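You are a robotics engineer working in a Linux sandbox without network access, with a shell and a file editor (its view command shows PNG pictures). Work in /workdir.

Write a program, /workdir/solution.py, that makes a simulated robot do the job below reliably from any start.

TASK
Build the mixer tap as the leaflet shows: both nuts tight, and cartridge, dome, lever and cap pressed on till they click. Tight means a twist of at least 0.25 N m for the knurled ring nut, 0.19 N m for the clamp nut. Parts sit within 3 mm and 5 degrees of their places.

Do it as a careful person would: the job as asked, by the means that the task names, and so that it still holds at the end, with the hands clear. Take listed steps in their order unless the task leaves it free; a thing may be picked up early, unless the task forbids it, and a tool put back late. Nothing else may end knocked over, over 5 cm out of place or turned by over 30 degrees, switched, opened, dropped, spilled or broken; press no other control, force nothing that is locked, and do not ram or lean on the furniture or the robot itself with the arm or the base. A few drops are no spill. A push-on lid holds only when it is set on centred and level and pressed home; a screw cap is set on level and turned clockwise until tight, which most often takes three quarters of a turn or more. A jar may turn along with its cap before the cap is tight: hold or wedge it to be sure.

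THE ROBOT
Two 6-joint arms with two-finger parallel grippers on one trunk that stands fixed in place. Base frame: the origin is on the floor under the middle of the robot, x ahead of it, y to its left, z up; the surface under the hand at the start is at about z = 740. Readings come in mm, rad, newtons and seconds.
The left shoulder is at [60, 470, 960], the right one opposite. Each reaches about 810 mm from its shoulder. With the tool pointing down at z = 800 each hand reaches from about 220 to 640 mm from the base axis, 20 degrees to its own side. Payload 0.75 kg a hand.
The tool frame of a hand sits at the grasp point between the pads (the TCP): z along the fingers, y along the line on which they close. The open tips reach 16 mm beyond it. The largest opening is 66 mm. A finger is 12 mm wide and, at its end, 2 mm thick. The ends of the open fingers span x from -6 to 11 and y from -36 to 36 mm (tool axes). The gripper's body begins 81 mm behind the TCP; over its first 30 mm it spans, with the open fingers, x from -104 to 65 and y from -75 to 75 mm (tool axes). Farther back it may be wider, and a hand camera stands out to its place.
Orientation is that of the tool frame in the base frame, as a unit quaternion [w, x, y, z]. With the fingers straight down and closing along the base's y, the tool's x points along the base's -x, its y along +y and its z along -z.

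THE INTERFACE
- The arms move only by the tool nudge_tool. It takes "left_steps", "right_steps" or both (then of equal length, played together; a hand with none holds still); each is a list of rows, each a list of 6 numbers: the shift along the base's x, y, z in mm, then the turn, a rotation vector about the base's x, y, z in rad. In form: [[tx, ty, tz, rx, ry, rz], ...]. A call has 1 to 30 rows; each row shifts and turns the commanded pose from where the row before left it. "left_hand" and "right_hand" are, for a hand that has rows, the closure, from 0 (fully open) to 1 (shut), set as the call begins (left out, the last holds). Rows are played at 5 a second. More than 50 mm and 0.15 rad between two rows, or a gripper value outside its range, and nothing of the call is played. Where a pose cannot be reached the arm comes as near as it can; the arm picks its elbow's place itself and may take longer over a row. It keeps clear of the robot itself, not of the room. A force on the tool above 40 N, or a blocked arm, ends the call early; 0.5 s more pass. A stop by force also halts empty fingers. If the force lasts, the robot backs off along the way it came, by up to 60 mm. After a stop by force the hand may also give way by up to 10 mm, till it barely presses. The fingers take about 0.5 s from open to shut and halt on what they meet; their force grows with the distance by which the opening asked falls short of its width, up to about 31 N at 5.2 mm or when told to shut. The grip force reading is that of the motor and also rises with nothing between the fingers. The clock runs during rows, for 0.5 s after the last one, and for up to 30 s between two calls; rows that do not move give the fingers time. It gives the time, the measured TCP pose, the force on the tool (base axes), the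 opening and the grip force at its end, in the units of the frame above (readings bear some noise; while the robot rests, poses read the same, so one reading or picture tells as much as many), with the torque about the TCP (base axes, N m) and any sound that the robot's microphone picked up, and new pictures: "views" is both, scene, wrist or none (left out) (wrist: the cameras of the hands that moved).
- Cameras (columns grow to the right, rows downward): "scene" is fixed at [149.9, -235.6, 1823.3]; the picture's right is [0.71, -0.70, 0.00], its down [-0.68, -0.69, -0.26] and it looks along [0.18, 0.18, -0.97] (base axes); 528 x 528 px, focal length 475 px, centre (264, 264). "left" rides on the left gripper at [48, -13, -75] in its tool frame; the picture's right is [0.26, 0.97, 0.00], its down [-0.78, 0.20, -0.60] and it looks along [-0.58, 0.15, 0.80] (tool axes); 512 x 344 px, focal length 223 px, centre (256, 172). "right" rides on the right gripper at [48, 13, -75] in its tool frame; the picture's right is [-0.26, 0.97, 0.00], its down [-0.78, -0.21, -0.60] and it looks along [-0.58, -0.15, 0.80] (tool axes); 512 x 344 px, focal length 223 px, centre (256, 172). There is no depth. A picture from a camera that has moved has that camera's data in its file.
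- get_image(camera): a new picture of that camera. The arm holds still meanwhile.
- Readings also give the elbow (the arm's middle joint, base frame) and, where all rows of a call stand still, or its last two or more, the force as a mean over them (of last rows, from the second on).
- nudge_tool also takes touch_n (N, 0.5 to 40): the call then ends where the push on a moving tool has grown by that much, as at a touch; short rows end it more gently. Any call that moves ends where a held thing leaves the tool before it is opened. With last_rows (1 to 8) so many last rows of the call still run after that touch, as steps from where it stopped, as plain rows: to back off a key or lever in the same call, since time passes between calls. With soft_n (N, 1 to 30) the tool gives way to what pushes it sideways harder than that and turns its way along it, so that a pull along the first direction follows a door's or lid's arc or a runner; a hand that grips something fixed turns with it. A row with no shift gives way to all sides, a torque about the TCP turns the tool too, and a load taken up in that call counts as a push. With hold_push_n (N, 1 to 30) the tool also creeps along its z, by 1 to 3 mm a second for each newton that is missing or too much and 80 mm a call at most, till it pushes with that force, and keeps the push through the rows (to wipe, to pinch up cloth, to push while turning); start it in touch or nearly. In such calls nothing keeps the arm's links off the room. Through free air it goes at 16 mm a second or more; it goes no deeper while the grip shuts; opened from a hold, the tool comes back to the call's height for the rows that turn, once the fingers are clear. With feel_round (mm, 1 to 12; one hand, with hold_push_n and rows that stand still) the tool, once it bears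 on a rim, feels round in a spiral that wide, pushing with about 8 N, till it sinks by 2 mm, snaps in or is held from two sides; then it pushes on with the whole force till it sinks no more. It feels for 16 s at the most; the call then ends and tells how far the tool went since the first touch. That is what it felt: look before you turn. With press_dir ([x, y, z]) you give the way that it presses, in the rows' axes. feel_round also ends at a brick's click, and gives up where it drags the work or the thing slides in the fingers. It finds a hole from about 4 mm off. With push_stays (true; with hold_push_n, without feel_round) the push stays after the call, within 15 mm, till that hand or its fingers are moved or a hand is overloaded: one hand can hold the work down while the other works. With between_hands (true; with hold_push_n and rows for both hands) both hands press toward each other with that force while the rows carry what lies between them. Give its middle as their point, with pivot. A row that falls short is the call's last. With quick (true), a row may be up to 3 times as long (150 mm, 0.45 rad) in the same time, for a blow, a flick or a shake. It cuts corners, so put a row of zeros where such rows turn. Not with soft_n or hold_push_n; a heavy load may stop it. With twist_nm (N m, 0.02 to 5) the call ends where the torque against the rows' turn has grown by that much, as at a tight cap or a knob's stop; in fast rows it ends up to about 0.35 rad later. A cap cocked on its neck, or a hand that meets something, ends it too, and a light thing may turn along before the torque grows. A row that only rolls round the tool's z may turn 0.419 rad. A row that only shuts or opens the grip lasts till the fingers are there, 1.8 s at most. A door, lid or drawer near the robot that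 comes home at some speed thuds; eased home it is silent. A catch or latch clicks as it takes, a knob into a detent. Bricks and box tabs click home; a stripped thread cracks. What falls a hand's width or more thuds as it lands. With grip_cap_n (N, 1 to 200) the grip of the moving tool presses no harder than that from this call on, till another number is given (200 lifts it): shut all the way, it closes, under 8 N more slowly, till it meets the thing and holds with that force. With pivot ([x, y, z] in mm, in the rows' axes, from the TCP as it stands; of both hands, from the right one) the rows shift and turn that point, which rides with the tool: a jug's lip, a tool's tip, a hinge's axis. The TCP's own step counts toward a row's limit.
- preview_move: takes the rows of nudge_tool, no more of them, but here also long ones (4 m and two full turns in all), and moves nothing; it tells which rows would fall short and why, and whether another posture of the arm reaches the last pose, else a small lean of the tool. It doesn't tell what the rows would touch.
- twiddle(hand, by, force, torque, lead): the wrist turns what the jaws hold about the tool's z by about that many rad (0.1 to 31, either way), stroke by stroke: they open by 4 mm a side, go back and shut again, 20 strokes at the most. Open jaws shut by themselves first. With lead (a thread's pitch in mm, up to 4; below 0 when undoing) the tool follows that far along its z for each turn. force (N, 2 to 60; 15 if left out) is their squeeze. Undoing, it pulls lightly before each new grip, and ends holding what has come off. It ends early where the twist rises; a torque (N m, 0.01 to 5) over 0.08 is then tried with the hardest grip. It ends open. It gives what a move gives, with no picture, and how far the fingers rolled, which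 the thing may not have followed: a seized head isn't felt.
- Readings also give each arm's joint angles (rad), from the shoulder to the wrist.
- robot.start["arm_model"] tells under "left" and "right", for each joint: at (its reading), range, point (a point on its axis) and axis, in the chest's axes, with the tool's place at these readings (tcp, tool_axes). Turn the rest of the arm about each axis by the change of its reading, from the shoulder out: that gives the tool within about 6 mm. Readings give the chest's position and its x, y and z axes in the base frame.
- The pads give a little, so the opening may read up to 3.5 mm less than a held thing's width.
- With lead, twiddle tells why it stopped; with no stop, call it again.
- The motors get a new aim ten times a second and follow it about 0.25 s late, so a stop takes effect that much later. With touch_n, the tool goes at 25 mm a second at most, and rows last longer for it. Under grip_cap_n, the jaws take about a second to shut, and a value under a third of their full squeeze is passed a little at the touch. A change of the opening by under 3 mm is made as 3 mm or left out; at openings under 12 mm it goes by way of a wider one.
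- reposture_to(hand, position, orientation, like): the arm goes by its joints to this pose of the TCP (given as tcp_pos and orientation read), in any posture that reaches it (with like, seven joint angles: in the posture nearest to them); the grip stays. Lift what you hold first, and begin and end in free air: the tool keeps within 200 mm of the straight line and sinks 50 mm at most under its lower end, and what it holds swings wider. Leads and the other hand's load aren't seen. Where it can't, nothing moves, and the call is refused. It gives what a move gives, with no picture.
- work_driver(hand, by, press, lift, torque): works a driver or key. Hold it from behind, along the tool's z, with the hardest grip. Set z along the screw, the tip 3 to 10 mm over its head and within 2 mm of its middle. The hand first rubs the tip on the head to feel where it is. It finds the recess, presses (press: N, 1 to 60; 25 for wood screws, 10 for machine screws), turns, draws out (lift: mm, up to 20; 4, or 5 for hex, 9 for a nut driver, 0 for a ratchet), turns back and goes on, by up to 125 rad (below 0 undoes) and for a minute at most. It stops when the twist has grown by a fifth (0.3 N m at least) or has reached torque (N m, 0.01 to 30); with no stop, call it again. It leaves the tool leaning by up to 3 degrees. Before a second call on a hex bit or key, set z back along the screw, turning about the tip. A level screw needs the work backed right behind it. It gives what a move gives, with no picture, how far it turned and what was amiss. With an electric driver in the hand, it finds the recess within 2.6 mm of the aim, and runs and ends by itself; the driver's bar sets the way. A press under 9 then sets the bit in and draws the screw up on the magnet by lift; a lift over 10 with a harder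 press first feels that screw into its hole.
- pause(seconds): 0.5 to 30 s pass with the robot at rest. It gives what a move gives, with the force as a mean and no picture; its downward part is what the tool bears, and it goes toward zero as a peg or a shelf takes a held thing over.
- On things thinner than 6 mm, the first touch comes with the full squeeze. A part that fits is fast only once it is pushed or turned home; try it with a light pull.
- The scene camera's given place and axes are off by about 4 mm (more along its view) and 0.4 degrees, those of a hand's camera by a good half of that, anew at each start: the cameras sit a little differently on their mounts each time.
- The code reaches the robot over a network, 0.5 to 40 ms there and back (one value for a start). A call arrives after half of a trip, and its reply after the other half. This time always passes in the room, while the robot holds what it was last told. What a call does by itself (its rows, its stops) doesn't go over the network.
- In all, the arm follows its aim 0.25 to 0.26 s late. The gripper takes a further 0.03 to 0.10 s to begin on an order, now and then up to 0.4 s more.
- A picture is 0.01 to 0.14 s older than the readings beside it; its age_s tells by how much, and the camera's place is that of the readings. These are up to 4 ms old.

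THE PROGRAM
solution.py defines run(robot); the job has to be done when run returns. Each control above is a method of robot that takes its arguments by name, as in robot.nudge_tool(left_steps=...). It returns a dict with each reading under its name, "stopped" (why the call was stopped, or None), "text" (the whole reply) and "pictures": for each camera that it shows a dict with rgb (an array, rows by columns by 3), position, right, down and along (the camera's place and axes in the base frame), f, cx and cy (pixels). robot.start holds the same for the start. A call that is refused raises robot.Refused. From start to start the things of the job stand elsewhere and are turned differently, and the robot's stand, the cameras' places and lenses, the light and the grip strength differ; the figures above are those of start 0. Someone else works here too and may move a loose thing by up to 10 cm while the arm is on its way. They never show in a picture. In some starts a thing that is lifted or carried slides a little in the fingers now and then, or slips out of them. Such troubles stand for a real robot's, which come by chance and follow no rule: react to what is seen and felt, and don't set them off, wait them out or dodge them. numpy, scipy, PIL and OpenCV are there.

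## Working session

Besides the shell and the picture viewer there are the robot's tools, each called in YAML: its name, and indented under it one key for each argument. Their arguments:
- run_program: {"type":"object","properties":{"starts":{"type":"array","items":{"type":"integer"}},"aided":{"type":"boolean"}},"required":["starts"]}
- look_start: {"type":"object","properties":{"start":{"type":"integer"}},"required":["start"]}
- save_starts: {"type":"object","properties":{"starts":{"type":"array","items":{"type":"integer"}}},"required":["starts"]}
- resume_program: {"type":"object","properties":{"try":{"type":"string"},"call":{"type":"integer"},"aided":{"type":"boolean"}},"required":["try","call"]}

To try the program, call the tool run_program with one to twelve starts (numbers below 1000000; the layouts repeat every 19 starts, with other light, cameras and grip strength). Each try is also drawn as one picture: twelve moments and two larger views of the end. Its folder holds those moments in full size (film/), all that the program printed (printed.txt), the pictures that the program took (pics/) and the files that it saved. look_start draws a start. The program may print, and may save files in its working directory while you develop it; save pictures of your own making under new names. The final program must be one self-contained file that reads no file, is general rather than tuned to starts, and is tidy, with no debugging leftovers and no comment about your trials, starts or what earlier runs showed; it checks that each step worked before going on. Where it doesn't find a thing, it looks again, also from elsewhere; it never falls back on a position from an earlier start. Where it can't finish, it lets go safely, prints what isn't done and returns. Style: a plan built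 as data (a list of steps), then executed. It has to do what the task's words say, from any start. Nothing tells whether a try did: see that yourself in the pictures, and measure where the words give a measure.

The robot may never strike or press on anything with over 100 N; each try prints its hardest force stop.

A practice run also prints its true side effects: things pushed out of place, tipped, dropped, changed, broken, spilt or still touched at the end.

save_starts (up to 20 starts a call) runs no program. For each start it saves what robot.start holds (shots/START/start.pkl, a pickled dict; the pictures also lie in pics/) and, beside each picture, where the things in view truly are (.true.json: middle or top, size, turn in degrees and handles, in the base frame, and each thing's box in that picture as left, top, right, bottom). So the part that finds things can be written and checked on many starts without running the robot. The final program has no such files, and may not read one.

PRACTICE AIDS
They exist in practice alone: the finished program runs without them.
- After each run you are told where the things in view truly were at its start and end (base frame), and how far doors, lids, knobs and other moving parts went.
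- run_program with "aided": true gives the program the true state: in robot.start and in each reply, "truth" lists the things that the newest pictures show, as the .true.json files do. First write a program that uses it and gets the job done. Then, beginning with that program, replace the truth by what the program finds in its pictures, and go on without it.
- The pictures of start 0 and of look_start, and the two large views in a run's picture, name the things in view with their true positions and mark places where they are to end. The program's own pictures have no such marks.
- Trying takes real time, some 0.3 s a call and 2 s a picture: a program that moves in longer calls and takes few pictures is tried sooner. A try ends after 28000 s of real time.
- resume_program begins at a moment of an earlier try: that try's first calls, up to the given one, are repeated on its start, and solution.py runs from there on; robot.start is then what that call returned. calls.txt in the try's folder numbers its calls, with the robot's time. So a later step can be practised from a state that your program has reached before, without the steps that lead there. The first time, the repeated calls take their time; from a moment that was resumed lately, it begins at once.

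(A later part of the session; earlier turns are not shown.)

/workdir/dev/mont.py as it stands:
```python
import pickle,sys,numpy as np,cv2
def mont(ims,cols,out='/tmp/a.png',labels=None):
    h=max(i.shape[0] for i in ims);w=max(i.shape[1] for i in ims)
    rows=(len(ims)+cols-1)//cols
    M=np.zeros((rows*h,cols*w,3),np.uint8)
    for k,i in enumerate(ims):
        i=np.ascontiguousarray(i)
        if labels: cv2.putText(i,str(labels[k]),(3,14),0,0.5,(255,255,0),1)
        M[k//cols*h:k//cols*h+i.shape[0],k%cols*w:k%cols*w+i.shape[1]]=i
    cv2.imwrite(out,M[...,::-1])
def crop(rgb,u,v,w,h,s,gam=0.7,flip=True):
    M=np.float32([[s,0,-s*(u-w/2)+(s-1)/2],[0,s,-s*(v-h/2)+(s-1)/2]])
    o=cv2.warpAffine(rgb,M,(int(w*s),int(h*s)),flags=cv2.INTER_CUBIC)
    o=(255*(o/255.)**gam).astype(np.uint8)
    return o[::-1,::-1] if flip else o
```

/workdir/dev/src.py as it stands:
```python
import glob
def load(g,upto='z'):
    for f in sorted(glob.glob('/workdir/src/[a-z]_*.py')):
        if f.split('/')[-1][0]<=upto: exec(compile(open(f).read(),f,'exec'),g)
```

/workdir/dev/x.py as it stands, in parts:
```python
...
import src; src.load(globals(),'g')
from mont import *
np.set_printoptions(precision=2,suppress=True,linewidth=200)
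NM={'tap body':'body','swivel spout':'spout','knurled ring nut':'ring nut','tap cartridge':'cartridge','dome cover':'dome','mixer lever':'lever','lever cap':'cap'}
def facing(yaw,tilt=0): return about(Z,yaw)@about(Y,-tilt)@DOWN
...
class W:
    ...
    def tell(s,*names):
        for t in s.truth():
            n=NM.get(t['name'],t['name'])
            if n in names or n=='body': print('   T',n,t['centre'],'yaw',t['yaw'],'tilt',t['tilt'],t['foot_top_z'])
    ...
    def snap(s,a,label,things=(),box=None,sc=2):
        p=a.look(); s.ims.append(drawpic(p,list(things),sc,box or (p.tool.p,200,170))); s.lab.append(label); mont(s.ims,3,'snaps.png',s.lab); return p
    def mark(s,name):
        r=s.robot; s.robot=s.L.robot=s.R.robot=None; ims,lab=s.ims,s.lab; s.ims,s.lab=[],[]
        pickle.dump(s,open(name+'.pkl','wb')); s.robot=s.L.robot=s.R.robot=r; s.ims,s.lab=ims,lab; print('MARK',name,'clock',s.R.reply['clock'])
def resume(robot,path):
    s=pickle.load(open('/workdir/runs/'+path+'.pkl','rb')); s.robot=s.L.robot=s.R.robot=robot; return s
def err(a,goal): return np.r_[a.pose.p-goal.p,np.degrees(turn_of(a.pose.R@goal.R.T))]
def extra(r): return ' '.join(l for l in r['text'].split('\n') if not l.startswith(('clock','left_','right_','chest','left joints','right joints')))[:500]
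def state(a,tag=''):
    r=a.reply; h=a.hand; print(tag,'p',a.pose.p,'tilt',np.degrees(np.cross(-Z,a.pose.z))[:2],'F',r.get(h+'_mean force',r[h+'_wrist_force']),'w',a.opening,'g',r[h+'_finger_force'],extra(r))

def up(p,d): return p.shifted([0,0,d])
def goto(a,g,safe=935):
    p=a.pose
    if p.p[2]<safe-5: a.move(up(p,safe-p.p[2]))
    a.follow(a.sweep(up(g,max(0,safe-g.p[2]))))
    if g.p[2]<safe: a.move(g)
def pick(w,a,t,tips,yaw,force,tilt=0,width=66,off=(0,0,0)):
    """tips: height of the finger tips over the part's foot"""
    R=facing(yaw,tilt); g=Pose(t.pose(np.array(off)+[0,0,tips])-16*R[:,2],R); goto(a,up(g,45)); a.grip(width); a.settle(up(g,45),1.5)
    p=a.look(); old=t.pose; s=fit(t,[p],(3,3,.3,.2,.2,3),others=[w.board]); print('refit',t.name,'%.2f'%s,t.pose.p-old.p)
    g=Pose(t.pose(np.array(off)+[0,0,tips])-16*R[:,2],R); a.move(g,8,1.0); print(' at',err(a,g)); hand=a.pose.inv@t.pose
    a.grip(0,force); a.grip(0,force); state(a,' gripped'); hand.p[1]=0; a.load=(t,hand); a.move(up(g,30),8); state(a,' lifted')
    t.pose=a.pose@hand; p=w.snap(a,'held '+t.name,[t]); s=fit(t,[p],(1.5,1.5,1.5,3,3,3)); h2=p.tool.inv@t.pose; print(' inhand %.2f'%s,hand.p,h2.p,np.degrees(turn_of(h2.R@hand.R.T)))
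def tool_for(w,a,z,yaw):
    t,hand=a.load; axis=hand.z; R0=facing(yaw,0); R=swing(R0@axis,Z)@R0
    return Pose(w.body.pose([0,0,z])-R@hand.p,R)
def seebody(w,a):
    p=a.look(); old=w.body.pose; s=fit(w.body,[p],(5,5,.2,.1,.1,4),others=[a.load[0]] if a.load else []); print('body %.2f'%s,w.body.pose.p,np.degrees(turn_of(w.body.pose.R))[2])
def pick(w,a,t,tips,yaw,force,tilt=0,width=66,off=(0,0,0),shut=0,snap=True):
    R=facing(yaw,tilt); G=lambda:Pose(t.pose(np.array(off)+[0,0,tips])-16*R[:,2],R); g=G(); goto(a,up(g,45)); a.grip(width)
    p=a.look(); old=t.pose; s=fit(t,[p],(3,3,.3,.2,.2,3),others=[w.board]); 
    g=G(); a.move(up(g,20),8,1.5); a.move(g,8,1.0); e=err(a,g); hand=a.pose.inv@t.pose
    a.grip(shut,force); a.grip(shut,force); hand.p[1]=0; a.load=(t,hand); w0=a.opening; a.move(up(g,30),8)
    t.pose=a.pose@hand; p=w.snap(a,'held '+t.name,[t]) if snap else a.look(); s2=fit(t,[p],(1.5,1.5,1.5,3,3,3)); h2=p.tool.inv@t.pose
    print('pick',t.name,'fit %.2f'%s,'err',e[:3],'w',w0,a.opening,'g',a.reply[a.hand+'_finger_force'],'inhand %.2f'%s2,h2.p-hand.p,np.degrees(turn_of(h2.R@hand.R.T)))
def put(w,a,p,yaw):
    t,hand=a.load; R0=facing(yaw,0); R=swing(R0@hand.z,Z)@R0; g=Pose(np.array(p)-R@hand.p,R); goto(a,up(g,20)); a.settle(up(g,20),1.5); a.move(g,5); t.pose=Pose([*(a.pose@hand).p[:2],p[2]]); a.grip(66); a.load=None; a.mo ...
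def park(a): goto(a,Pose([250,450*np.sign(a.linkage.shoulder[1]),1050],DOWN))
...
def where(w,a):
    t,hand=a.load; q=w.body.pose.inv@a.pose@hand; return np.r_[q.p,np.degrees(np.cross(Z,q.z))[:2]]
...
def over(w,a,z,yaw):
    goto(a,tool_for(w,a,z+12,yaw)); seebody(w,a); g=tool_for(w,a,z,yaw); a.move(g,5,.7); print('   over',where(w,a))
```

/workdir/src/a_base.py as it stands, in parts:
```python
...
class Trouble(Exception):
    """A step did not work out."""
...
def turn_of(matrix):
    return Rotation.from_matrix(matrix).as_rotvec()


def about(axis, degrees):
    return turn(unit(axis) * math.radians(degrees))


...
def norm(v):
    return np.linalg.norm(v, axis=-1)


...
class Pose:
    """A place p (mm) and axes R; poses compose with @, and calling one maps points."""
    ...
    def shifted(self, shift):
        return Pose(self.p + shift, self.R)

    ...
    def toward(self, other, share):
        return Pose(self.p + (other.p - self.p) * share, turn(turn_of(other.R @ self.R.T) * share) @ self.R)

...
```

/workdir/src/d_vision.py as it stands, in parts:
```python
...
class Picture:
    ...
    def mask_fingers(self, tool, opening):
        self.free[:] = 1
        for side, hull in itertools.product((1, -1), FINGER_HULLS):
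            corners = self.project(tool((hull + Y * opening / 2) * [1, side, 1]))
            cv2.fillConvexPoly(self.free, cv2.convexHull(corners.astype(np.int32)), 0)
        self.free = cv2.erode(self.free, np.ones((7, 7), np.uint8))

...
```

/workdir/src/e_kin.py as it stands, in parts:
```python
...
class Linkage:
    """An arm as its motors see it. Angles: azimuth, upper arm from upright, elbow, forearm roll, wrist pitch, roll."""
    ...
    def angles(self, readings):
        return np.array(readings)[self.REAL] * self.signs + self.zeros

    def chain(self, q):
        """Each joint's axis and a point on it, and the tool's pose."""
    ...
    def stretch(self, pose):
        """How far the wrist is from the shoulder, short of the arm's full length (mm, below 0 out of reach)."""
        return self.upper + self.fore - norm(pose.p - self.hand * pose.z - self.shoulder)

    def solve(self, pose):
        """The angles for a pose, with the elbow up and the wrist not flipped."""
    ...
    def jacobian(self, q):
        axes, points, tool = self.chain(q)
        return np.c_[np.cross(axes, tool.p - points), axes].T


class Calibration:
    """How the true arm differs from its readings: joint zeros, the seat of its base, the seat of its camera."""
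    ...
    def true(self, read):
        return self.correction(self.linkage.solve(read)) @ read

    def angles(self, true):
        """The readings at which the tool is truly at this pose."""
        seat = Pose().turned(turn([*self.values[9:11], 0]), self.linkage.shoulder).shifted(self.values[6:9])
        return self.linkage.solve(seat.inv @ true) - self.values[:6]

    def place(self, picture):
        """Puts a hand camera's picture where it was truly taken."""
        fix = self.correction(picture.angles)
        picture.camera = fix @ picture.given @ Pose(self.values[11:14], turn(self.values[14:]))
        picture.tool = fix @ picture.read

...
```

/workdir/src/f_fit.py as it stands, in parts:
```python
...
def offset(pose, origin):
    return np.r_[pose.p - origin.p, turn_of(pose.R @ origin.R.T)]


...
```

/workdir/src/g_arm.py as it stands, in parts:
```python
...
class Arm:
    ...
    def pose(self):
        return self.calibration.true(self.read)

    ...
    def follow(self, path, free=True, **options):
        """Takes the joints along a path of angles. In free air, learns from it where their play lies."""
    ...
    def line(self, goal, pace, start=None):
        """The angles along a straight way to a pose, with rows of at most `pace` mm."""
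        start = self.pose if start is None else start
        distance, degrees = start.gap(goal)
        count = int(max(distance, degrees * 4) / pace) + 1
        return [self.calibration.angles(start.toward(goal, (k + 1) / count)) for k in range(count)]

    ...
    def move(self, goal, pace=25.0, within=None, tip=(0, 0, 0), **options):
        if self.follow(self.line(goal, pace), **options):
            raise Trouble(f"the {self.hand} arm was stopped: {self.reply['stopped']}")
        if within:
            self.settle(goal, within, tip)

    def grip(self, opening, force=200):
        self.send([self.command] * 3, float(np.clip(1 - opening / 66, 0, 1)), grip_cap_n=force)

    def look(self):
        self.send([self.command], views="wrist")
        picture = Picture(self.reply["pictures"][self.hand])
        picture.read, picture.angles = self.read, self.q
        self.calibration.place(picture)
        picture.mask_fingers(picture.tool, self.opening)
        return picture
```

```bash
cd /workdir; head -4 runs/011_start12/printed.txt; grep -n -E " (13[0-3]|20[0-2])\." runs/011_start12/calls.txt
```

```text
pick base seal fit 0.58 err [ 0.5  -0.44 -0.57] w 53.1 52.8 g 0.0 inhand 0.05 [0.13 0.18 0.3 ] [ 0.02 -0.02  0.  ]
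body 0.81 [441.16 -99.54 756.28] 0.0732208913517048
   over [  0.3    0.16 134.2    0.28   0.23]
   z 122 [ -1.31  -1.14 119.85  -0.5    0.91] [-8.4, -8.7, -1.2]
78:78 131.7 s nudge_tool
79:79 132.4 s nudge_tool
80:80 132.5 s get_image
81:81 133.6 s nudge_tool
108:108 201.1 s nudge_tool
109:109 201.8 s nudge_tool
110:110 201.9 s get_image
```

View /workdir/runs/011_start12/snaps.png

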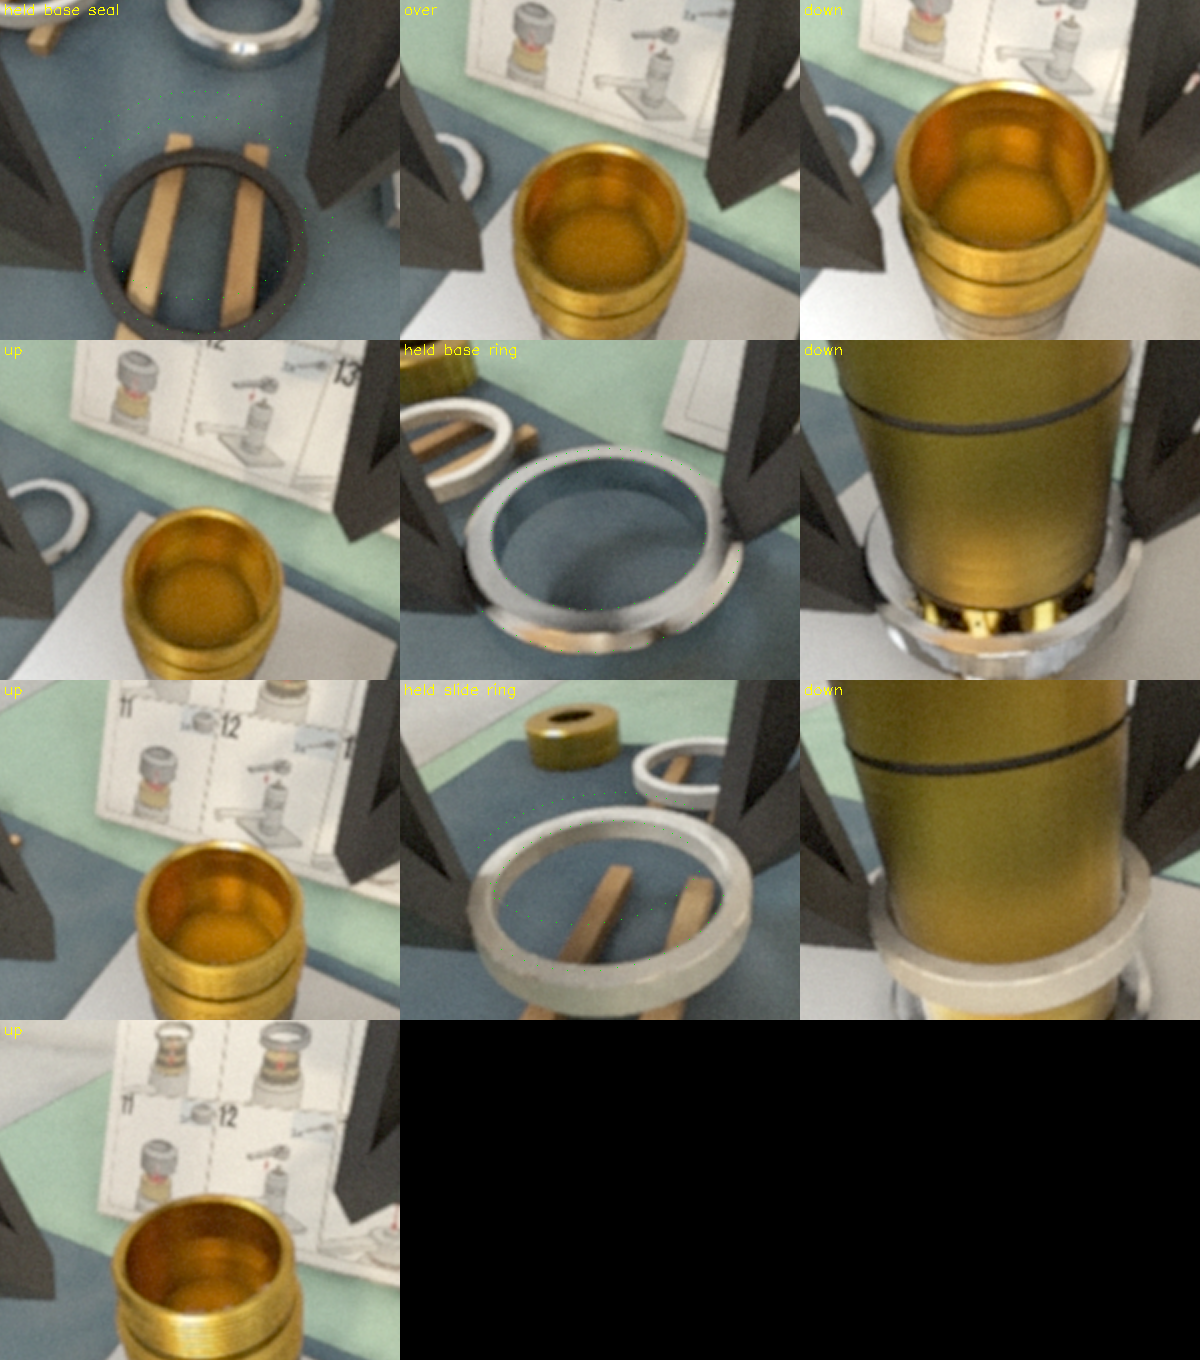

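```bash
cd /workdir
cat > solution.py <<'E'
import sys; sys.path.insert(0,'/workdir/dev')
from x import *
def run(robot):
    w=resume(robot,'010_start12/m1'); a=w.R; L=w.L
    t=w.T['base seal']; pick(w,a,t,-4,25,200,shut=50); over(w,a,134,45); w.snap(a,'over')
    a.move(tool_for(w,a,120,45),2); print(where(w,a))
    w.snap(a,'down'); a.grip(66); a.move(tool_for(w,a,150,45),10); w.snap(a,'up'); w.tell('base seal'); w.mark('m2')
    t=w.T['base ring']; pick(w,a,t,2,60,200,tilt=15); w.mark('m3'); over(w,a,134,45)
    for dx,dy in ((0,0),(1.5,0),(0,1.5),(-2,0),(0,-2),(0,3.5)):
        sh=about(Z,45)@[dx,dy,0]; G=lambda z:tool_for(w,a,z,45).shifted(sh)
        a.move(G(142),8); a.move(G(134),3,.7); print(dx,dy,where(w,a))
        for z in (121,104):
            a.follow(a.line(G(z),2),free=False); print('    z',z,where(w,a),a.reply['right_wrist_force'])
            if err(a,G(z))[2]>4: break
        a.follow(a.line(G(134),4),free=False)
        t.pose=a.pose@a.load[1]; p=a.look(); s2=fit(t,[p],(1.5,1.5,1.5,5,5,3)); h2=p.tool.inv@t.pose; print('    inhand %.2f'%s2,h2.p-a.load[1].p,np.degrees(turn_of(h2.R@a.load[1].R.T)))
    seebody(w,a); w.tell()
E
```

```text
(no output)
```

resume_program:
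  try: "010_start12"
  call: 49
  aided: true

```text
start 12: the program ran to its end; ended at 221 s after 95 calls; force stops 0; side effects: mt rosette is still touched; picture: runs/012_start12/film.png
truly, at the start (base frame, mm): base seal middle [366.0, 26.0, 765.0], turned -90.0 degrees; base ring middle [466.0, 26.0, 762.0], turned -90.0 degrees; slide ring middle [366.0, 111.0, 766.0], turned -90.0 degrees; swivel spout middle [478.0, -300.0, 787.0], turned 0.0 degrees; slide ring middle [466.0, 111.0, 766.0], turned -90.0 degrees; limiter ring middle [322.0, -157.0, 760.0], turned 12.0 degrees; knurled ring nut middle [381.0, 223.0, 762.0], turned 35.0 degrees; tap cartridge middle [324.0, -92.0, 773.0], turned 84.0 degrees; clamp nut middle [499.0, 184.0, 766.0], turned 157.0 degrees; dome cover middle [411.0, -289.0, 772.0], turned -90.0 degrees; mixer lever middle [348.0, -333.0, 769.0], turned 0.0 degrees; lever cap middle [411.0, -369.0, 761.0], turned -90.0 degrees; tap body middle [441.0, -99.0, 820.0], turned -90.0 degrees; tap parts board middle [416.0, -99.0, 760.0], turned -90.0 degrees; leaflet middle [670.0, -122.0, 873.0], turned -84.0 degrees; fudge box middle [446.0, -512.0, 749.0], turned -3.0 degrees
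truly, at the end (base frame, mm): base seal middle [367.0, 25.0, 765.0], turned -96.0 degrees; base ring middle [436.0, -99.0, 896.0], turned -104.0 degrees; slide ring middle [366.0, 111.0, 766.0], turned -90.0 degrees; swivel spout middle [478.0, -300.0, 787.0], turned 0.0 degrees; slide ring middle [466.0, 111.0, 766.0], turned -90.0 degrees; limiter ring middle [322.0, -157.0, 760.0], turned 12.0 degrees; knurled ring nut middle [381.0, 223.0, 762.0], turned 35.0 degrees; tap cartridge middle [264.0, -78.0, 774.0], turned 166.0 degrees; clamp nut middle [499.0, 184.0, 766.0], turned 157.0 degrees; dome cover middle [411.0, -289.0, 772.0], turned -90.0 degrees; mixer lever middle [348.0, -333.0, 769.0], turned 0.0 degrees; lever cap middle [411.0, -369.0, 761.0], turned -90.0 degrees; tap body middle [441.0, -99.0, 820.0], turned -90.0 degrees; tap parts board middle [416.0, -99.0, 760.0], turned -90.0 degrees; leaflet middle [670.0, -122.0, 873.0], turned -84.0 degrees; cup divider middle [443.0, 534.0, 806.0], turned -90.0 degrees
pick base seal fit 0.59 err [ 0.06 -0.45  0.67] w 50.4 49.8 g 0.0 inhand 0.06 [-0.37 -0.28  0.3 ] [-0.1   0.34 -0.  ]
body 0.82 [441.22 -99.73 756.25] 0.1076069629940437
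   over [ -0.47  -0.11 134.4    0.19   0.5 ]
[  0.95   0.53 124.83   0.49  -0.  ]
   T base seal [367.0, 25.0, 765.0] yaw -96.0 tilt 0 [763.0, 768.0]
   T body [441.0, -99.0, 820.0] yaw -90.0 tilt 0 [756.0, 884.0]
MARK m2 clock 125.0
pick base ring fit 0.81 err [-0.21  0.04  0.29] w 57.0 57.0 g 32.7 inhand 0.86 [ 0.57 -0.38 -0.44] [ 0.27 -0.69 -0.08]
MARK m3 clock 142.5
body 0.59 [440.75 -99.65 756.27] 0.32603648726952633
   over [ -0.4    0.19 134.57   0.09   0.52]
0 0 [  0.15  -0.55 134.85  -0.33   0.54]
    z 121 [ -0.51  -0.29 121.09  -0.41   0.83] [2.0, 1.8, 3.7]
    z 104 [  0.87   0.89 106.01  -0.11   0.55] [1.8, 1.3, 2.7]
    inhand 0.64 [ 0.69 -0.59  0.11] [ 0.36 -0.07 -0.09]
1.5 0 [  0.98   1.3  134.71  -0.09   0.49]
    z 121 [  1.1    0.81 119.49  -0.28   0.9 ] [-0.1, 0.6, 1.8]
    z 104 [  0.86   0.42 104.21  -0.46   0.77] [1.3, 1.7, 3.3]
    inhand 0.61 [ 0.89 -0.29 -0.34] [ 0.18  0.14 -0.06]
0 1.5 [ -2.46  -0.25 132.27  -0.68   1.01]
    z 121 [ -0.72   1.38 123.31  -0.05   0.26] [2.4, 1.4, 2.2]
    z 104 [  0.85   0.63 108.3    0.25   0.11] [1.7, 2.5, 4.3]
    inhand 0.61 [ 0.91 -0.53  0.24] [ 0.42  0.04 -0.11]
-2 0 [ -1.58  -1.8  135.07  -0.29   0.65]
    z 121 [ -0.41  -0.78 124.67   0.26   0.12] [3.3, 3.5, 3.6]
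    z 104 [  0.64  -0.21 111.39   0.53  -0.05] [-0.9, -1.2, 6.2]
    inhand 0.62 [ 1.08 -0.56  0.15] [ 0.29 -0.13 -0.07]
0 -2 [  0.84  -1.73 133.93  -0.31   1.01]
    z 121 [  2.7   -0.8  123.16  -0.09   0.34] [1.8, 1.7, 3.7]
    z 104 [  2.24   1.58 110.68   0.52  -0.06] [-0.1, -0.6, 8.1]
    inhand 0.58 [ 0.98 -0.34 -0.22] [ 0.28  2.12 -0.08]
0 3.5 [ -2.69   2.82 135.07   0.1    0.72]
    z 121 [ -1.33   2.34 126.27   0.18   0.35] [3.9, 3.2, 5.4]
    inhand 0.64 [ 1.35 -0.38 -0.11] [ 0.29  2.04 -0.09]
body 0.67 [440.58 -99.98 756.11] 0.4043224843739269
   T body [441.0, -99.0, 820.0] yaw -90.0 tilt 0 [756.0, 884.0]
```

```bash
cd /workdir; cat runs/012_start12/printed.txt | head -24
```

```text
pick base seal fit 0.59 err [ 0.06 -0.45  0.67] w 50.4 49.8 g 0.0 inhand 0.06 [-0.37 -0.28  0.3 ] [-0.1   0.34 -0.  ]
body 0.82 [441.22 -99.73 756.25] 0.1076069629940437
   over [ -0.47  -0.11 134.4    0.19   0.5 ]
[  0.95   0.53 124.83   0.49  -0.  ]
   T base seal [367.0, 25.0, 765.0] yaw -96.0 tilt 0 [763.0, 768.0]
   T body [441.0, -99.0, 820.0] yaw -90.0 tilt 0 [756.0, 884.0]
MARK m2 clock 125.0
pick base ring fit 0.81 err [-0.21  0.04  0.29] w 57.0 57.0 g 32.7 inhand 0.86 [ 0.57 -0.38 -0.44] [ 0.27 -0.69 -0.08]
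MARK m3 clock 142.5
body 0.59 [440.75 -99.65 756.27] 0.32603648726952633
   over [ -0.4    0.19 134.57   0.09   0.52]
0 0 [  0.15  -0.55 134.85  -0.33   0.54]
    z 121 [ -0.51  -0.29 121.09  -0.41   0.83] [2.0, 1.8, 3.7]
    z 104 [  0.87   0.89 106.01  -0.11   0.55] [1.8, 1.3, 2.7]
    inhand 0.64 [ 0.69 -0.59  0.11] [ 0.36 -0.07 -0.09]
1.5 0 [  0.98   1.3  134.71  -0.09   0.49]
    z 121 [  1.1    0.81 119.49  -0.28   0.9 ] [-0.1, 0.6, 1.8]
    z 104 [  0.86   0.42 104.21  -0.46   0.77] [1.3, 1.7, 3.3]
    inhand 0.61 [ 0.89 -0.29 -0.34] [ 0.18  0.14 -0.06]
0 1.5 [ -2.46  -0.25 132.27  -0.68   1.01]
    z 121 [ -0.72   1.38 123.31  -0.05   0.26] [2.4, 1.4, 2.2]
    z 104 [  0.85   0.63 108.3    0.25   0.11] [1.7, 2.5, 4.3]
    inhand 0.61 [ 0.91 -0.53  0.24] [ 0.42  0.04 -0.11]
-2 0 [ -1.58  -1.8  135.07  -0.29   0.65]
```

View /workdir/runs/012_start12/snaps.png

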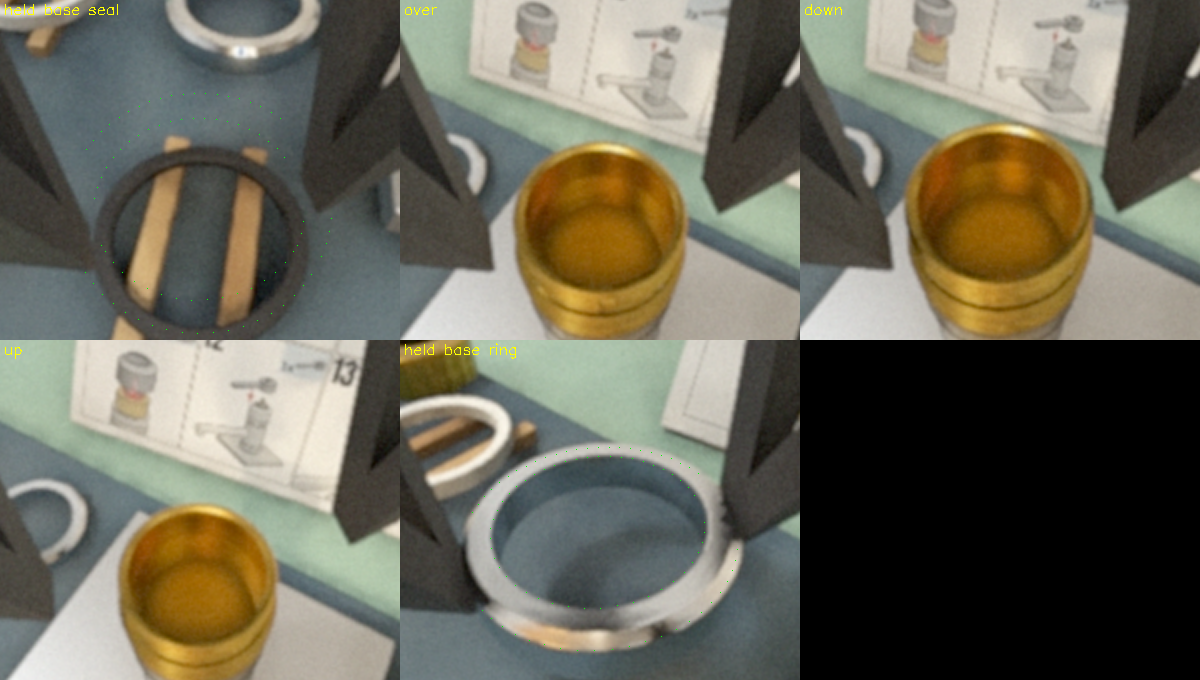

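```bash
cd /workdir
cat > src/g_arm.py <<'E'


# ---------------------------------------------------------------- the arms

class Play:
    """By how much each joint's command must lead it to move it: a bias, plus or minus a play. Learnt on the way."""

    WIDTH = np.radians([0.12, 0.7, 0.3, 0.12, 0.05, 0.1])
    SAG = np.radians([0.15, 0.8, 0.6, 0.3, 0.3, 0.15])      # how far the bias may change over a long move
    SLIP = math.radians(0.14)                                # how far from its aim a joint may stick

    def __init__(self):
        self.state = np.c_[np.zeros(6), self.WIDTH]
        self.doubt = np.array([np.diag([sag ** 2, (width / 4) ** 2]) for sag, width in zip(self.SAG, self.WIDTH)])

    def lead(self, way):
        return self.state[:, 0] + way * self.state[:, 1]

    def learn(self, lead, way, went, travel):
        share = min(travel + 0.01, 1)
        self.doubt[:, 0, 0] += self.SAG ** 2 * share * 0.5
        self.doubt[:, 1, 1] += (self.WIDTH / 4) ** 2 * share * 0.5
        for joint in range(6):
            side = way[joint] if went[joint] else np.sign(lead[joint] - self.state[joint, 0])
            slope = np.array([1, side])
            surprise = lead[joint] - slope @ self.state[joint]
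            if went[joint] or surprise * side > 0:
                spread = self.doubt[joint] @ slope
                gain = spread / (slope @ spread + self.SLIP ** 2)
                self.state[joint] += gain * surprise
                self.doubt[joint] -= np.outer(gain, spread)
        self.state[:, 1] = np.clip(self.state[:, 1], self.WIDTH * 0.4, self.WIDTH * 1.7)


class Arm:
    """One arm. Poses are true poses of its TCP, angles are readings. Its commands are made joint by joint."""

    NOTCH = math.radians(0.088)     # the finest step of a joint's command

    def __init__(self, robot, hand):
        self.robot, self.hand, self.fellow = robot, hand, None
        self.linkage = Linkage(robot.start["arm_model"][hand], np.array(robot.start["chest position"]))
        self.calibration = Calibration(self.linkage)
        self.load = None    # the part in the hand, and its pose in the tool frame
        self.note(robot.start)
        self.lose_command()

    def note(self, reply):
        w, x, y, z = reply[self.hand + "_orientation"]
        self.read = Pose(reply[self.hand + "_tcp_pos"], Rotation.from_quat([x, y, z, w]).as_matrix())
        self.q = self.linkage.solve(self.read)
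        self.opening, self.reply = reply[self.hand + "_gripper_width"], reply

    def lose_command(self):
        """After a control has moved the command by itself, takes it to be where the arm stands."""
        self.command, self.play = self.q, Play()

    @property
    def pose(self):
        return self.calibration.true(self.read)

    def reaches(self, pose, spare=8.0):
        q = self.calibration.angles(pose)
        inside = np.all((q > self.linkage.limits[0] + 0.1) & (q < self.linkage.limits[1] - 0.1)) and q[4] > 0.2
        return inside and self.linkage.stretch(self.linkage.chain(q)[2]) > spare

    def call(self, control, **arguments):
        reply = getattr(self.robot, control)(**arguments)
        for arm in (self, self.fellow):
            arm.note(reply)
        return reply

    def send(self, commands, closure=None, **options):
        """Plays joint commands, one a row. Returns why they were cut short, or None."""
        rows, last = [], self.linkage.chain(self.command)[2]
        for command in commands:
            pose = self.linkage.chain(command)[2]
            row = offset(pose, last)
            parts = int(max(norm(row[:3]) / 49, norm(row[3:]) / 0.148)) + 1
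            rows, last = rows + [(row / parts).tolist()] * parts, pose
        if closure is not None:
            options[self.hand + "_hand"] = closure
        for first in range(0, len(rows), 30):
            stopped = self.call("nudge_tool", **{self.hand + "_steps": rows[first:first + 30]}, **options)["stopped"]
            if stopped:
                self.lose_command()
                return stopped
        self.command = commands[-1]
        return None

    def follow(self, path, free=True, **options):
        """Takes the joints along a path of angles. In free air, learns from it where their play lies."""
        start, last, since, lead, way, commands = self.q, self.q, self.q, self.command - self.q, np.zeros(6), []
        for q in path:
            moves = abs(q - last) > self.NOTCH * 0.8
            since = np.where(moves & (np.sign(q - last) != way), last, since)
            way, last = np.where(moves, np.sign(q - last), way), np.where(moves, q, last)
            lead = np.where(moves, self.play.lead(way), lead)
            commands.append(last + lead)
        stopped = self.send(commands + commands[-1:], **options)
        if free and not stopped:
            went = way * (self.q - since) > self.NOTCH
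            self.play.learn(self.command - self.q, way, went, norm((self.q - start)[1:5]))
            LOG.append((self.hand, self.command, self.q, way, went, path[-1], start, len(path)))
        return stopped

    def line(self, goal, pace, start=None):
        """The angles along a straight way to a pose, with rows of at most `pace` mm."""
        start = self.pose if start is None else start
        distance, degrees = start.gap(goal)
        count = int(max(distance, degrees * 4) / pace) + 1
        return [self.calibration.angles(start.toward(goal, (k + 1) / count)) for k in range(count)]

    def sweep(self, goal, start=None):
        """The angles along a way to a pose on which each joint turns evenly."""
        start, end = self.q if start is None else start, self.calibration.angles(goal)
        count = int(np.max(abs(end - start) / [0.07, 0.08, 0.08, 0.12, 0.12, 0.13])) + 2
        return list(np.linspace(start, end, count + 1)[1:])

    def slopes(self, tip):
        """How a point of the tool shifts, and the tool turns, with each joint."""
        slopes = self.linkage.jacobian(self.q + self.calibration.values[:6])
        slopes[:3] += np.cross(slopes[3:].T, self.pose.R @ tip).T
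        return slopes

    def settle(self, goal, within=0.7, tip=(0, 0, 0), tries=6, height=0.5):
        """Corrects the pose, by the joints that do it best, till the tool's point `tip` is in place."""
        weights = np.r_[1, 1, height, 40, 40, 20]
        for _ in range(tries):
            pose = self.pose
            miss = np.r_[goal(tip) - pose(tip), turn_of(goal.R @ pose.R.T)] * weights
            if norm(miss[:3]) < within and norm(miss[3:]) < within * 1.2:
                break
            slopes, options = self.slopes(tip) * weights[:, None], []
            for used in itertools.product((0, 1), repeat=6):
                step = np.linalg.lstsq(slopes * used, miss, rcond=None)[0]
                options.append((norm(slopes @ step - miss) ** 2 + ((slopes * used * Play.SLIP) ** 2).sum(), step))
            self.follow([self.q + min(options[1:], key=lambda option: option[0])[1]])

    def move(self, goal, pace=25.0, within=None, tip=(0, 0, 0), **options):
        if self.follow(self.line(goal, pace), **options):
            raise Trouble(f"the {self.hand} arm was stopped: {self.reply['stopped']}")
        if within:
            self.settle(goal, within, tip)

    def wiggle(self, first, last, tip=(0, 0, 0)):
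        """Leads the tool's tip twice round, by the wrist alone, on a radius that goes from first to last (mm)."""
        wrist = np.linalg.pinv(self.slopes(tip)[[0, 1, 5], 3:])
        turns = np.arange(1, 15) * (2 * np.pi / 7.4) + np.random.uniform(0, 2 * np.pi)
        circle = np.linspace(first, last, len(turns))[:, None] * np.c_[np.cos(turns), np.sin(turns), 0 * turns]
        return self.send([self.command + np.r_[0, 0, 0, wrist @ shift] for shift in circle] + [self.command] * 2)

    def grip(self, opening, force=200):
        self.send([self.command] * 3, float(np.clip(1 - opening / 66, 0, 1)), grip_cap_n=force)

    def look(self):
        self.send([self.command], views="wrist")
        picture = Picture(self.reply["pictures"][self.hand])
        picture.read, picture.angles = self.read, self.q
        self.calibration.place(picture)
        picture.mask_fingers(picture.tool, self.opening)
        return picture
E
python3 - <<'E'
s=open('dev/x.py').read()
s=s.replace("from mont import *","from mont import *\nLOG=[]",1)
s=s.replace("s.robot=s.L.robot=s.R.robot=robot; return s","s.robot=s.L.robot=s.R.robot=robot\n    for a in(s.L,s.R):\n        if not hasattr(a,'play'): a.play=Play(); a.play.state[:,0]=a.bias\n    return s")
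s=s.replace("pickle.dump(s,open(name+'.pkl','wb'));","pickle.dump(s,open(name+'.pkl','wb')); pickle.dump(LOG,open('moves.pkl','wb'));")
s=s.replace("""'inhand %.2f'%s2,h2.p-hand.p,np.degrees(turn_of(h2.R@hand.R.T)))
""","""'inhand %.2f'%s2,h2.p-hand.p,np.degrees(turn_of(h2.R@hand.R.T)))
    if s2>.4: a.load=(t,h2)
""")
open('dev/x.py','w').write(s)
E
cat > solution.py <<'E'
import sys; sys.path.insert(0,'/workdir/dev')
from x import *
def run(robot):
    w=resume(robot,'010_start12/m1'); a=w.R; L=w.L
    t=w.T['base seal']; R=facing(15); g=Pose(t.pose([0,0,-5])-16*R[:,2],R); goto(a,up(g,45)); a.grip(66); a.move(up(g,20),8,1.5); a.move(g,8,1); print(err(a,g))
    for o,f in ((52,200),(48,200),(44,200),(0,1)):
        a.grip(o,f); a.grip(o,f); state(a,'o%d'%o); w.snap(a,'o%d'%o,box=(t.pose.p,200,170)); a.move(up(g,12),3); w.snap(a,'lift',box=(t.pose.p,200,170)); state(a,'   '); a.move(g,3,1); a.grip(60); 
    a.grip(66)
    t=w.T['base ring']; pick(w,a,t,2,60,200,tilt=15); w.mark('m3'); over(w,a,134,45)
    for dx,dy in ((0,0),(2,0),(0,2),(-2,0),(0,-2),(0,4),(4,0)):
        sh=about(Z,45)@[dx,dy,0]; G=lambda z:tool_for(w,a,z,45).shifted(sh)
        a.move(G(142),8); a.move(G(134),3,.7); print(dx,dy,where(w,a)[:3])
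        for z,need in ((120,124.5),(104,108.5)):
            a.follow(a.line(G(z),3),free=False); print('    z',z,where(w,a)[:3],a.reply['right_wrist_force'])
            for r in ((1,3),(3,5)):
                if where(w,a)[2]>need: a.wiggle(*r,a.load[1].p); print('      wig',r,where(w,a)[:3],a.reply['right_wrist_force'])
            if where(w,a)[2]>need: break
        a.follow(a.line(G(134),4),free=False)
    seebody(w,a); w.tell(); w.mark('m4')
E
```

```text
(no output)
```

resume_program:
  try: "010_start12"
  call: 49
  aided: true

```text
start 12: the program crashed; ended at 154 s after 53 calls; force stops 1, the hardest at 41 N; side effects: none; picture: runs/013_start12/film.png
truly, at the start (base frame, mm): base seal middle [366.0, 26.0, 765.0], turned -90.0 degrees; base ring middle [466.0, 26.0, 762.0], turned -90.0 degrees; slide ring middle [366.0, 111.0, 766.0], turned -90.0 degrees; swivel spout middle [478.0, -300.0, 787.0], turned 0.0 degrees; slide ring middle [466.0, 111.0, 766.0], turned -90.0 degrees; limiter ring middle [322.0, -157.0, 760.0], turned 12.0 degrees; knurled ring nut middle [381.0, 223.0, 762.0], turned 35.0 degrees; tap cartridge middle [324.0, -92.0, 773.0], turned 84.0 degrees; clamp nut middle [499.0, 184.0, 766.0], turned 157.0 degrees; dome cover middle [411.0, -289.0, 772.0], turned -90.0 degrees; mixer lever middle [348.0, -333.0, 769.0], turned 0.0 degrees; lever cap middle [411.0, -369.0, 761.0], turned -90.0 degrees; tap body middle [441.0, -99.0, 820.0], turned -90.0 degrees; tap parts board middle [416.0, -99.0, 760.0], turned -90.0 degrees; leaflet middle [670.0, -122.0, 873.0], turned -84.0 degrees; fudge box middle [446.0, -512.0, 749.0], turned -3.0 degrees
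truly, at the end (base frame, mm): base seal middle [373.0, 28.0, 765.0], turned -87.0 degrees; base ring middle [466.0, 26.0, 762.0], turned -90.0 degrees; slide ring middle [366.0, 111.0, 766.0], turned -90.0 degrees; swivel spout middle [478.0, -300.0, 787.0], turned 0.0 degrees; slide ring middle [466.0, 111.0, 766.0], turned -90.0 degrees; limiter ring middle [322.0, -157.0, 760.0], turned 12.0 degrees; knurled ring nut middle [381.0, 223.0, 762.0], turned 35.0 degrees; tap cartridge middle [265.0, -78.0, 774.0], turned 160.0 degrees; clamp nut middle [499.0, 184.0, 766.0], turned 157.0 degrees; dome cover middle [411.0, -289.0, 772.0], turned -90.0 degrees; mixer lever middle [348.0, -333.0, 769.0], turned 0.0 degrees; lever cap middle [411.0, -369.0, 761.0], turned -90.0 degrees; tap parts board middle [416.0, -99.0, 760.0], turned -90.0 degrees; tap body middle [441.0, -99.0, 820.0], turned -90.0 degrees; cup divider middle [443.0, 534.0, 806.0], turned -90.0 degrees; leaflet middle [670.0, -122.0, 873.0], turned -84.0 degrees
[-0.57 -0.04  1.14  0.    0.06  0.1 ]
o52 p [366.07  24.46 775.54] tilt [ 0.03 -0.17] F [8.44, 13.78, -4.07] w 52.2 g 0.8 stops so far: 3, the hardest at 59 N
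    p [365.91  25.29 789.39] tilt [ 0.15 -0.15] F [0.64, 1.54, -5.98] w 51.9 g 0.0 stops so far: 3, the hardest at 59 N
o48 p [365.33  24.24 772.49] tilt [ 0.37 -0.14] F [3.38, 5.03, 2.38] w 48.3 g 0.3 stops so far: 4, the hardest at 59 N
    p [365.72  23.81 779.59] tilt [-0.33  0.02] F [-4.43, -7.6, -1.49] w 48.3 g 0.1 stops so far: 4, the hardest at 59 N
o44 p [366.03  25.84 773.66] tilt [-0.17  0.61] F [-9.35, -15.27, 2.16] w 44.4 g 0.1 stops so far: 4, the hardest at 59 N
    p [363.41  22.6  774.82] tilt [-0.74  0.56] F [12.08, 20.15, -5.75] w 44.4 g 1.6 stops so far: 4, the hardest at 59 N
o0 p [366.85  26.51 777.49] tilt [ 0.32 -0.7 ] F [2.67, 4.31, -2.3] w 48.0 g 0.3 stops so far: 4, the hardest at 59 N
Traceback (most recent call last):
  File "solution.py", line 7, in run
    a.grip(o,f); a.grip(o,f); state(a,'o%d'%o); w.snap(a,'o%d'%o,box=(t.pose.p,200,170)); a.move(up(g,12),3); w.snap(a,'lift',box=(t.pose.p,200,170)); state(a,'   '); a.move(g,3,1); a.grip(60);
                                                                                          ~~~~~~^^^^^^^^^^^^
  File "/workdir/src/g_arm.py", line 142, in move
    raise Trouble(f"the {self.hand} arm was stopped: {self.reply['stopped']}")
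x.Trouble: the right arm was stopped: stopped in row 4 (right hand): the held thing left the tool; the commanded pose is now the measured one
```

```bash
cd /workdir; cat runs/013_start12/printed.txt | head -24
```

```text
[-0.57 -0.04  1.14  0.    0.06  0.1 ]
o52 p [366.07  24.46 775.54] tilt [ 0.03 -0.17] F [8.44, 13.78, -4.07] w 52.2 g 0.8 stops so far: 3, the hardest at 59 N
    p [365.91  25.29 789.39] tilt [ 0.15 -0.15] F [0.64, 1.54, -5.98] w 51.9 g 0.0 stops so far: 3, the hardest at 59 N
o48 p [365.33  24.24 772.49] tilt [ 0.37 -0.14] F [3.38, 5.03, 2.38] w 48.3 g 0.3 stops so far: 4, the hardest at 59 N
    p [365.72  23.81 779.59] tilt [-0.33  0.02] F [-4.43, -7.6, -1.49] w 48.3 g 0.1 stops so far: 4, the hardest at 59 N
o44 p [366.03  25.84 773.66] tilt [-0.17  0.61] F [-9.35, -15.27, 2.16] w 44.4 g 0.1 stops so far: 4, the hardest at 59 N
    p [363.41  22.6  774.82] tilt [-0.74  0.56] F [12.08, 20.15, -5.75] w 44.4 g 1.6 stops so far: 4, the hardest at 59 N
o0 p [366.85  26.51 777.49] tilt [ 0.32 -0.7 ] F [2.67, 4.31, -2.3] w 48.0 g 0.3 stops so far: 4, the hardest at 59 N
Traceback (most recent call last):
  File "solution.py", line 7, in run
    a.grip(o,f); a.grip(o,f); state(a,'o%d'%o); w.snap(a,'o%d'%o,box=(t.pose.p,200,170)); a.move(up(g,12),3); w.snap(a,'lift',box=(t.pose.p,200,170)); state(a,'   '); a.move(g,3,1); a.grip(60);
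                                                                                          ~~~~~~^^^^^^^^^^^^
  File "/workdir/src/g_arm.py", line 142, in move
    raise Trouble(f"the {self.hand} arm was stopped: {self.reply['stopped']}")
x.Trouble: the right arm was stopped: stopped in row 4 (right hand): the held thing left the tool; the commanded pose is now the measured one
```

View /workdir/runs/013_start12/snaps.png

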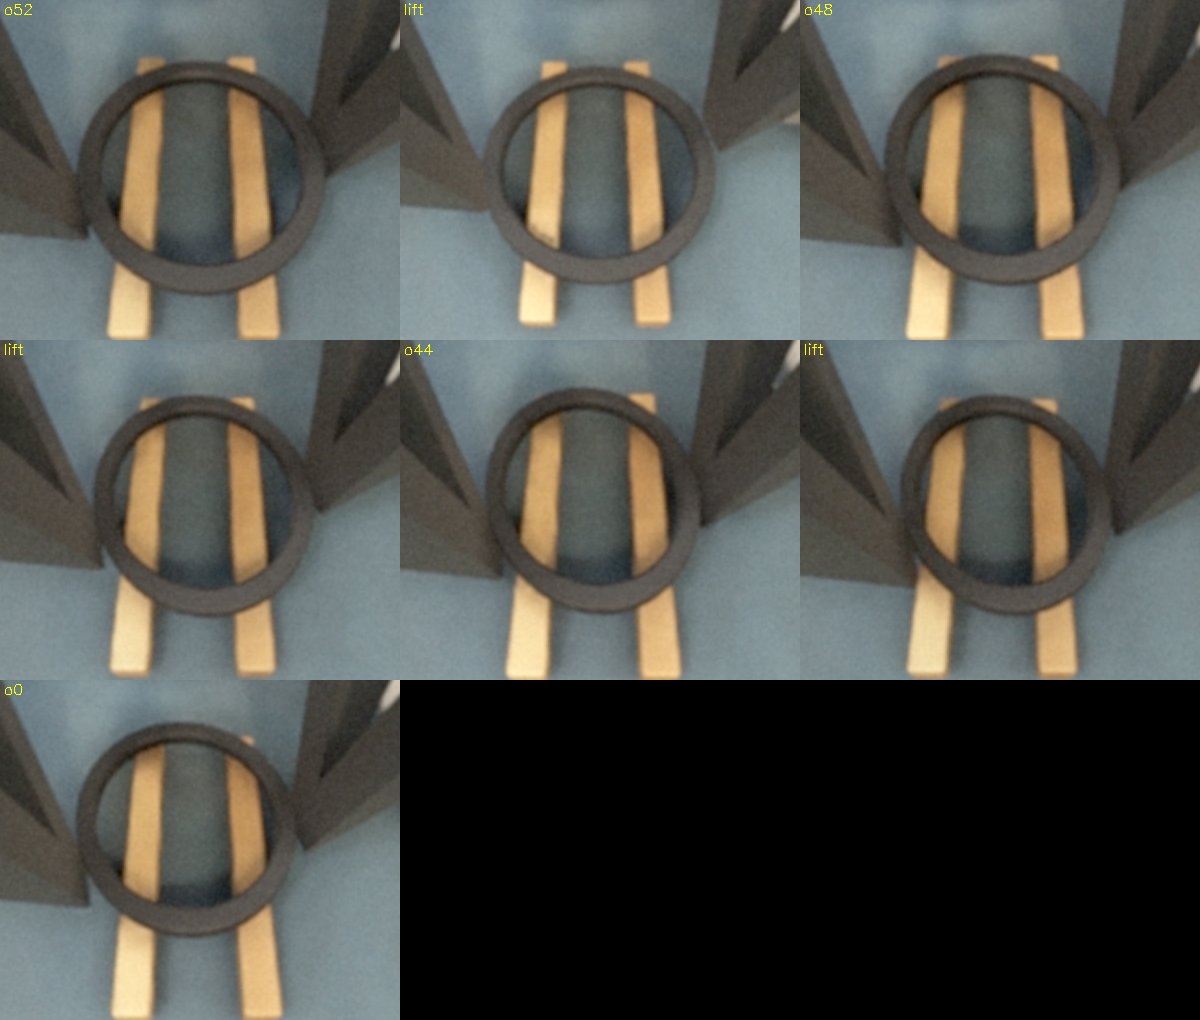

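```bash
cd /workdir
python3 - <<'E'
s=open('src/g_arm.py').read()
s=s.replace("""            if norm(miss[:3]) < within and norm(miss[3:]) < within * 1.2:
""","""            if norm(miss[:3]) < within and norm(miss[3:]) < within * 1.2 or self.force[2] > 11:
""")
s=s.replace("""        self.opening, self.reply = reply[self.hand + "_gripper_width"], reply
""","""        self.opening, self.reply = reply[self.hand + "_gripper_width"], reply
        self.force = np.array(reply[self.hand + "_wrist_force"])
""")
open('src/g_arm.py','w').write(s)
s=open('dev/x.py').read()
s=s.replace("        if not hasattr(a,'play')","        a.note(robot.start)\n        if not hasattr(a,'play')")
s=s.replace("g=G(); a.move(up(g,20),8,1.5); a.move(g,8,1.0);","g=G(); a.move(up(g,20),8); a.move(up(g,9),6); a.settle(up(g,9),1,height=.1); a.move(g,5); a.settle(g,1.2);")
s=s.replace("hand.p[1]=0; a.load=(t,hand); w0","hand.p[1]=-np.dot(t.pose.R@off,R[:,1]); a.load=(t,hand); w0")
s=s.replace("g=tool_for(w,a,z,yaw); a.move(g,5,.7); print('   over'","g=tool_for(w,a,z,yaw); a.move(g,5); a.settle(g,.7,a.load[1].p,height=.25); print('   over'")
open('dev/x.py','w').write(s)
E
cat > solution.py <<'E'
import sys; sys.path.insert(0,'/workdir/dev')
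from x import *
def run(robot):
    w=resume(robot,'010_start12/m1'); a=w.R; L=w.L
    t=w.T['base seal']; t.pose.R=np.eye(3); pick(w,a,t,-.5,10,200,width=18,off=about(Z,10)@[0,-25.5,0]); w.mark('m2'); over(w,a,133,45); w.snap(a,'over',[t,w.body]); w.mark('m3')
    a.grip(14); state(a); w.snap(a,'open'); a.move(tool_for(w,a,150,45),10); w.snap(a,'up'); w.tell('base seal'); a.grip(66)
    t=w.T['base ring']; pick(w,a,t,3,60,200,tilt=15); w.mark('m4'); over(w,a,134,45)
    for dx,dy in ((0,0),(2,0),(0,2),(-2,0),(0,-2),(0,4),(4,0)):
        sh=about(Z,45)@[dx,dy,0]; G=lambda z:tool_for(w,a,z,45).shifted(sh)
        a.move(G(142),8); a.move(G(134),5); a.settle(G(134),.7,height=.25); print(dx,dy,where(w,a)[:3])
        for z,need in ((120,124.5),(104,108.5)):
            a.follow(a.line(G(z),4),free=False); print('    z',z,where(w,a)[:3],a.reply['right_wrist_force'])
            for r in ((1,3),(3,5)):
                if where(w,a)[2]>need: a.wiggle(*r,a.load[1].p); print('      wig',r,where(w,a)[:3],a.reply['right_wrist_force'])
            if where(w,a)[2]>need: break
        a.follow(a.line(G(134),4),free=False)
    seebody(w,a); w.tell(); w.mark('m5')
E
```

```text
(no output)
```

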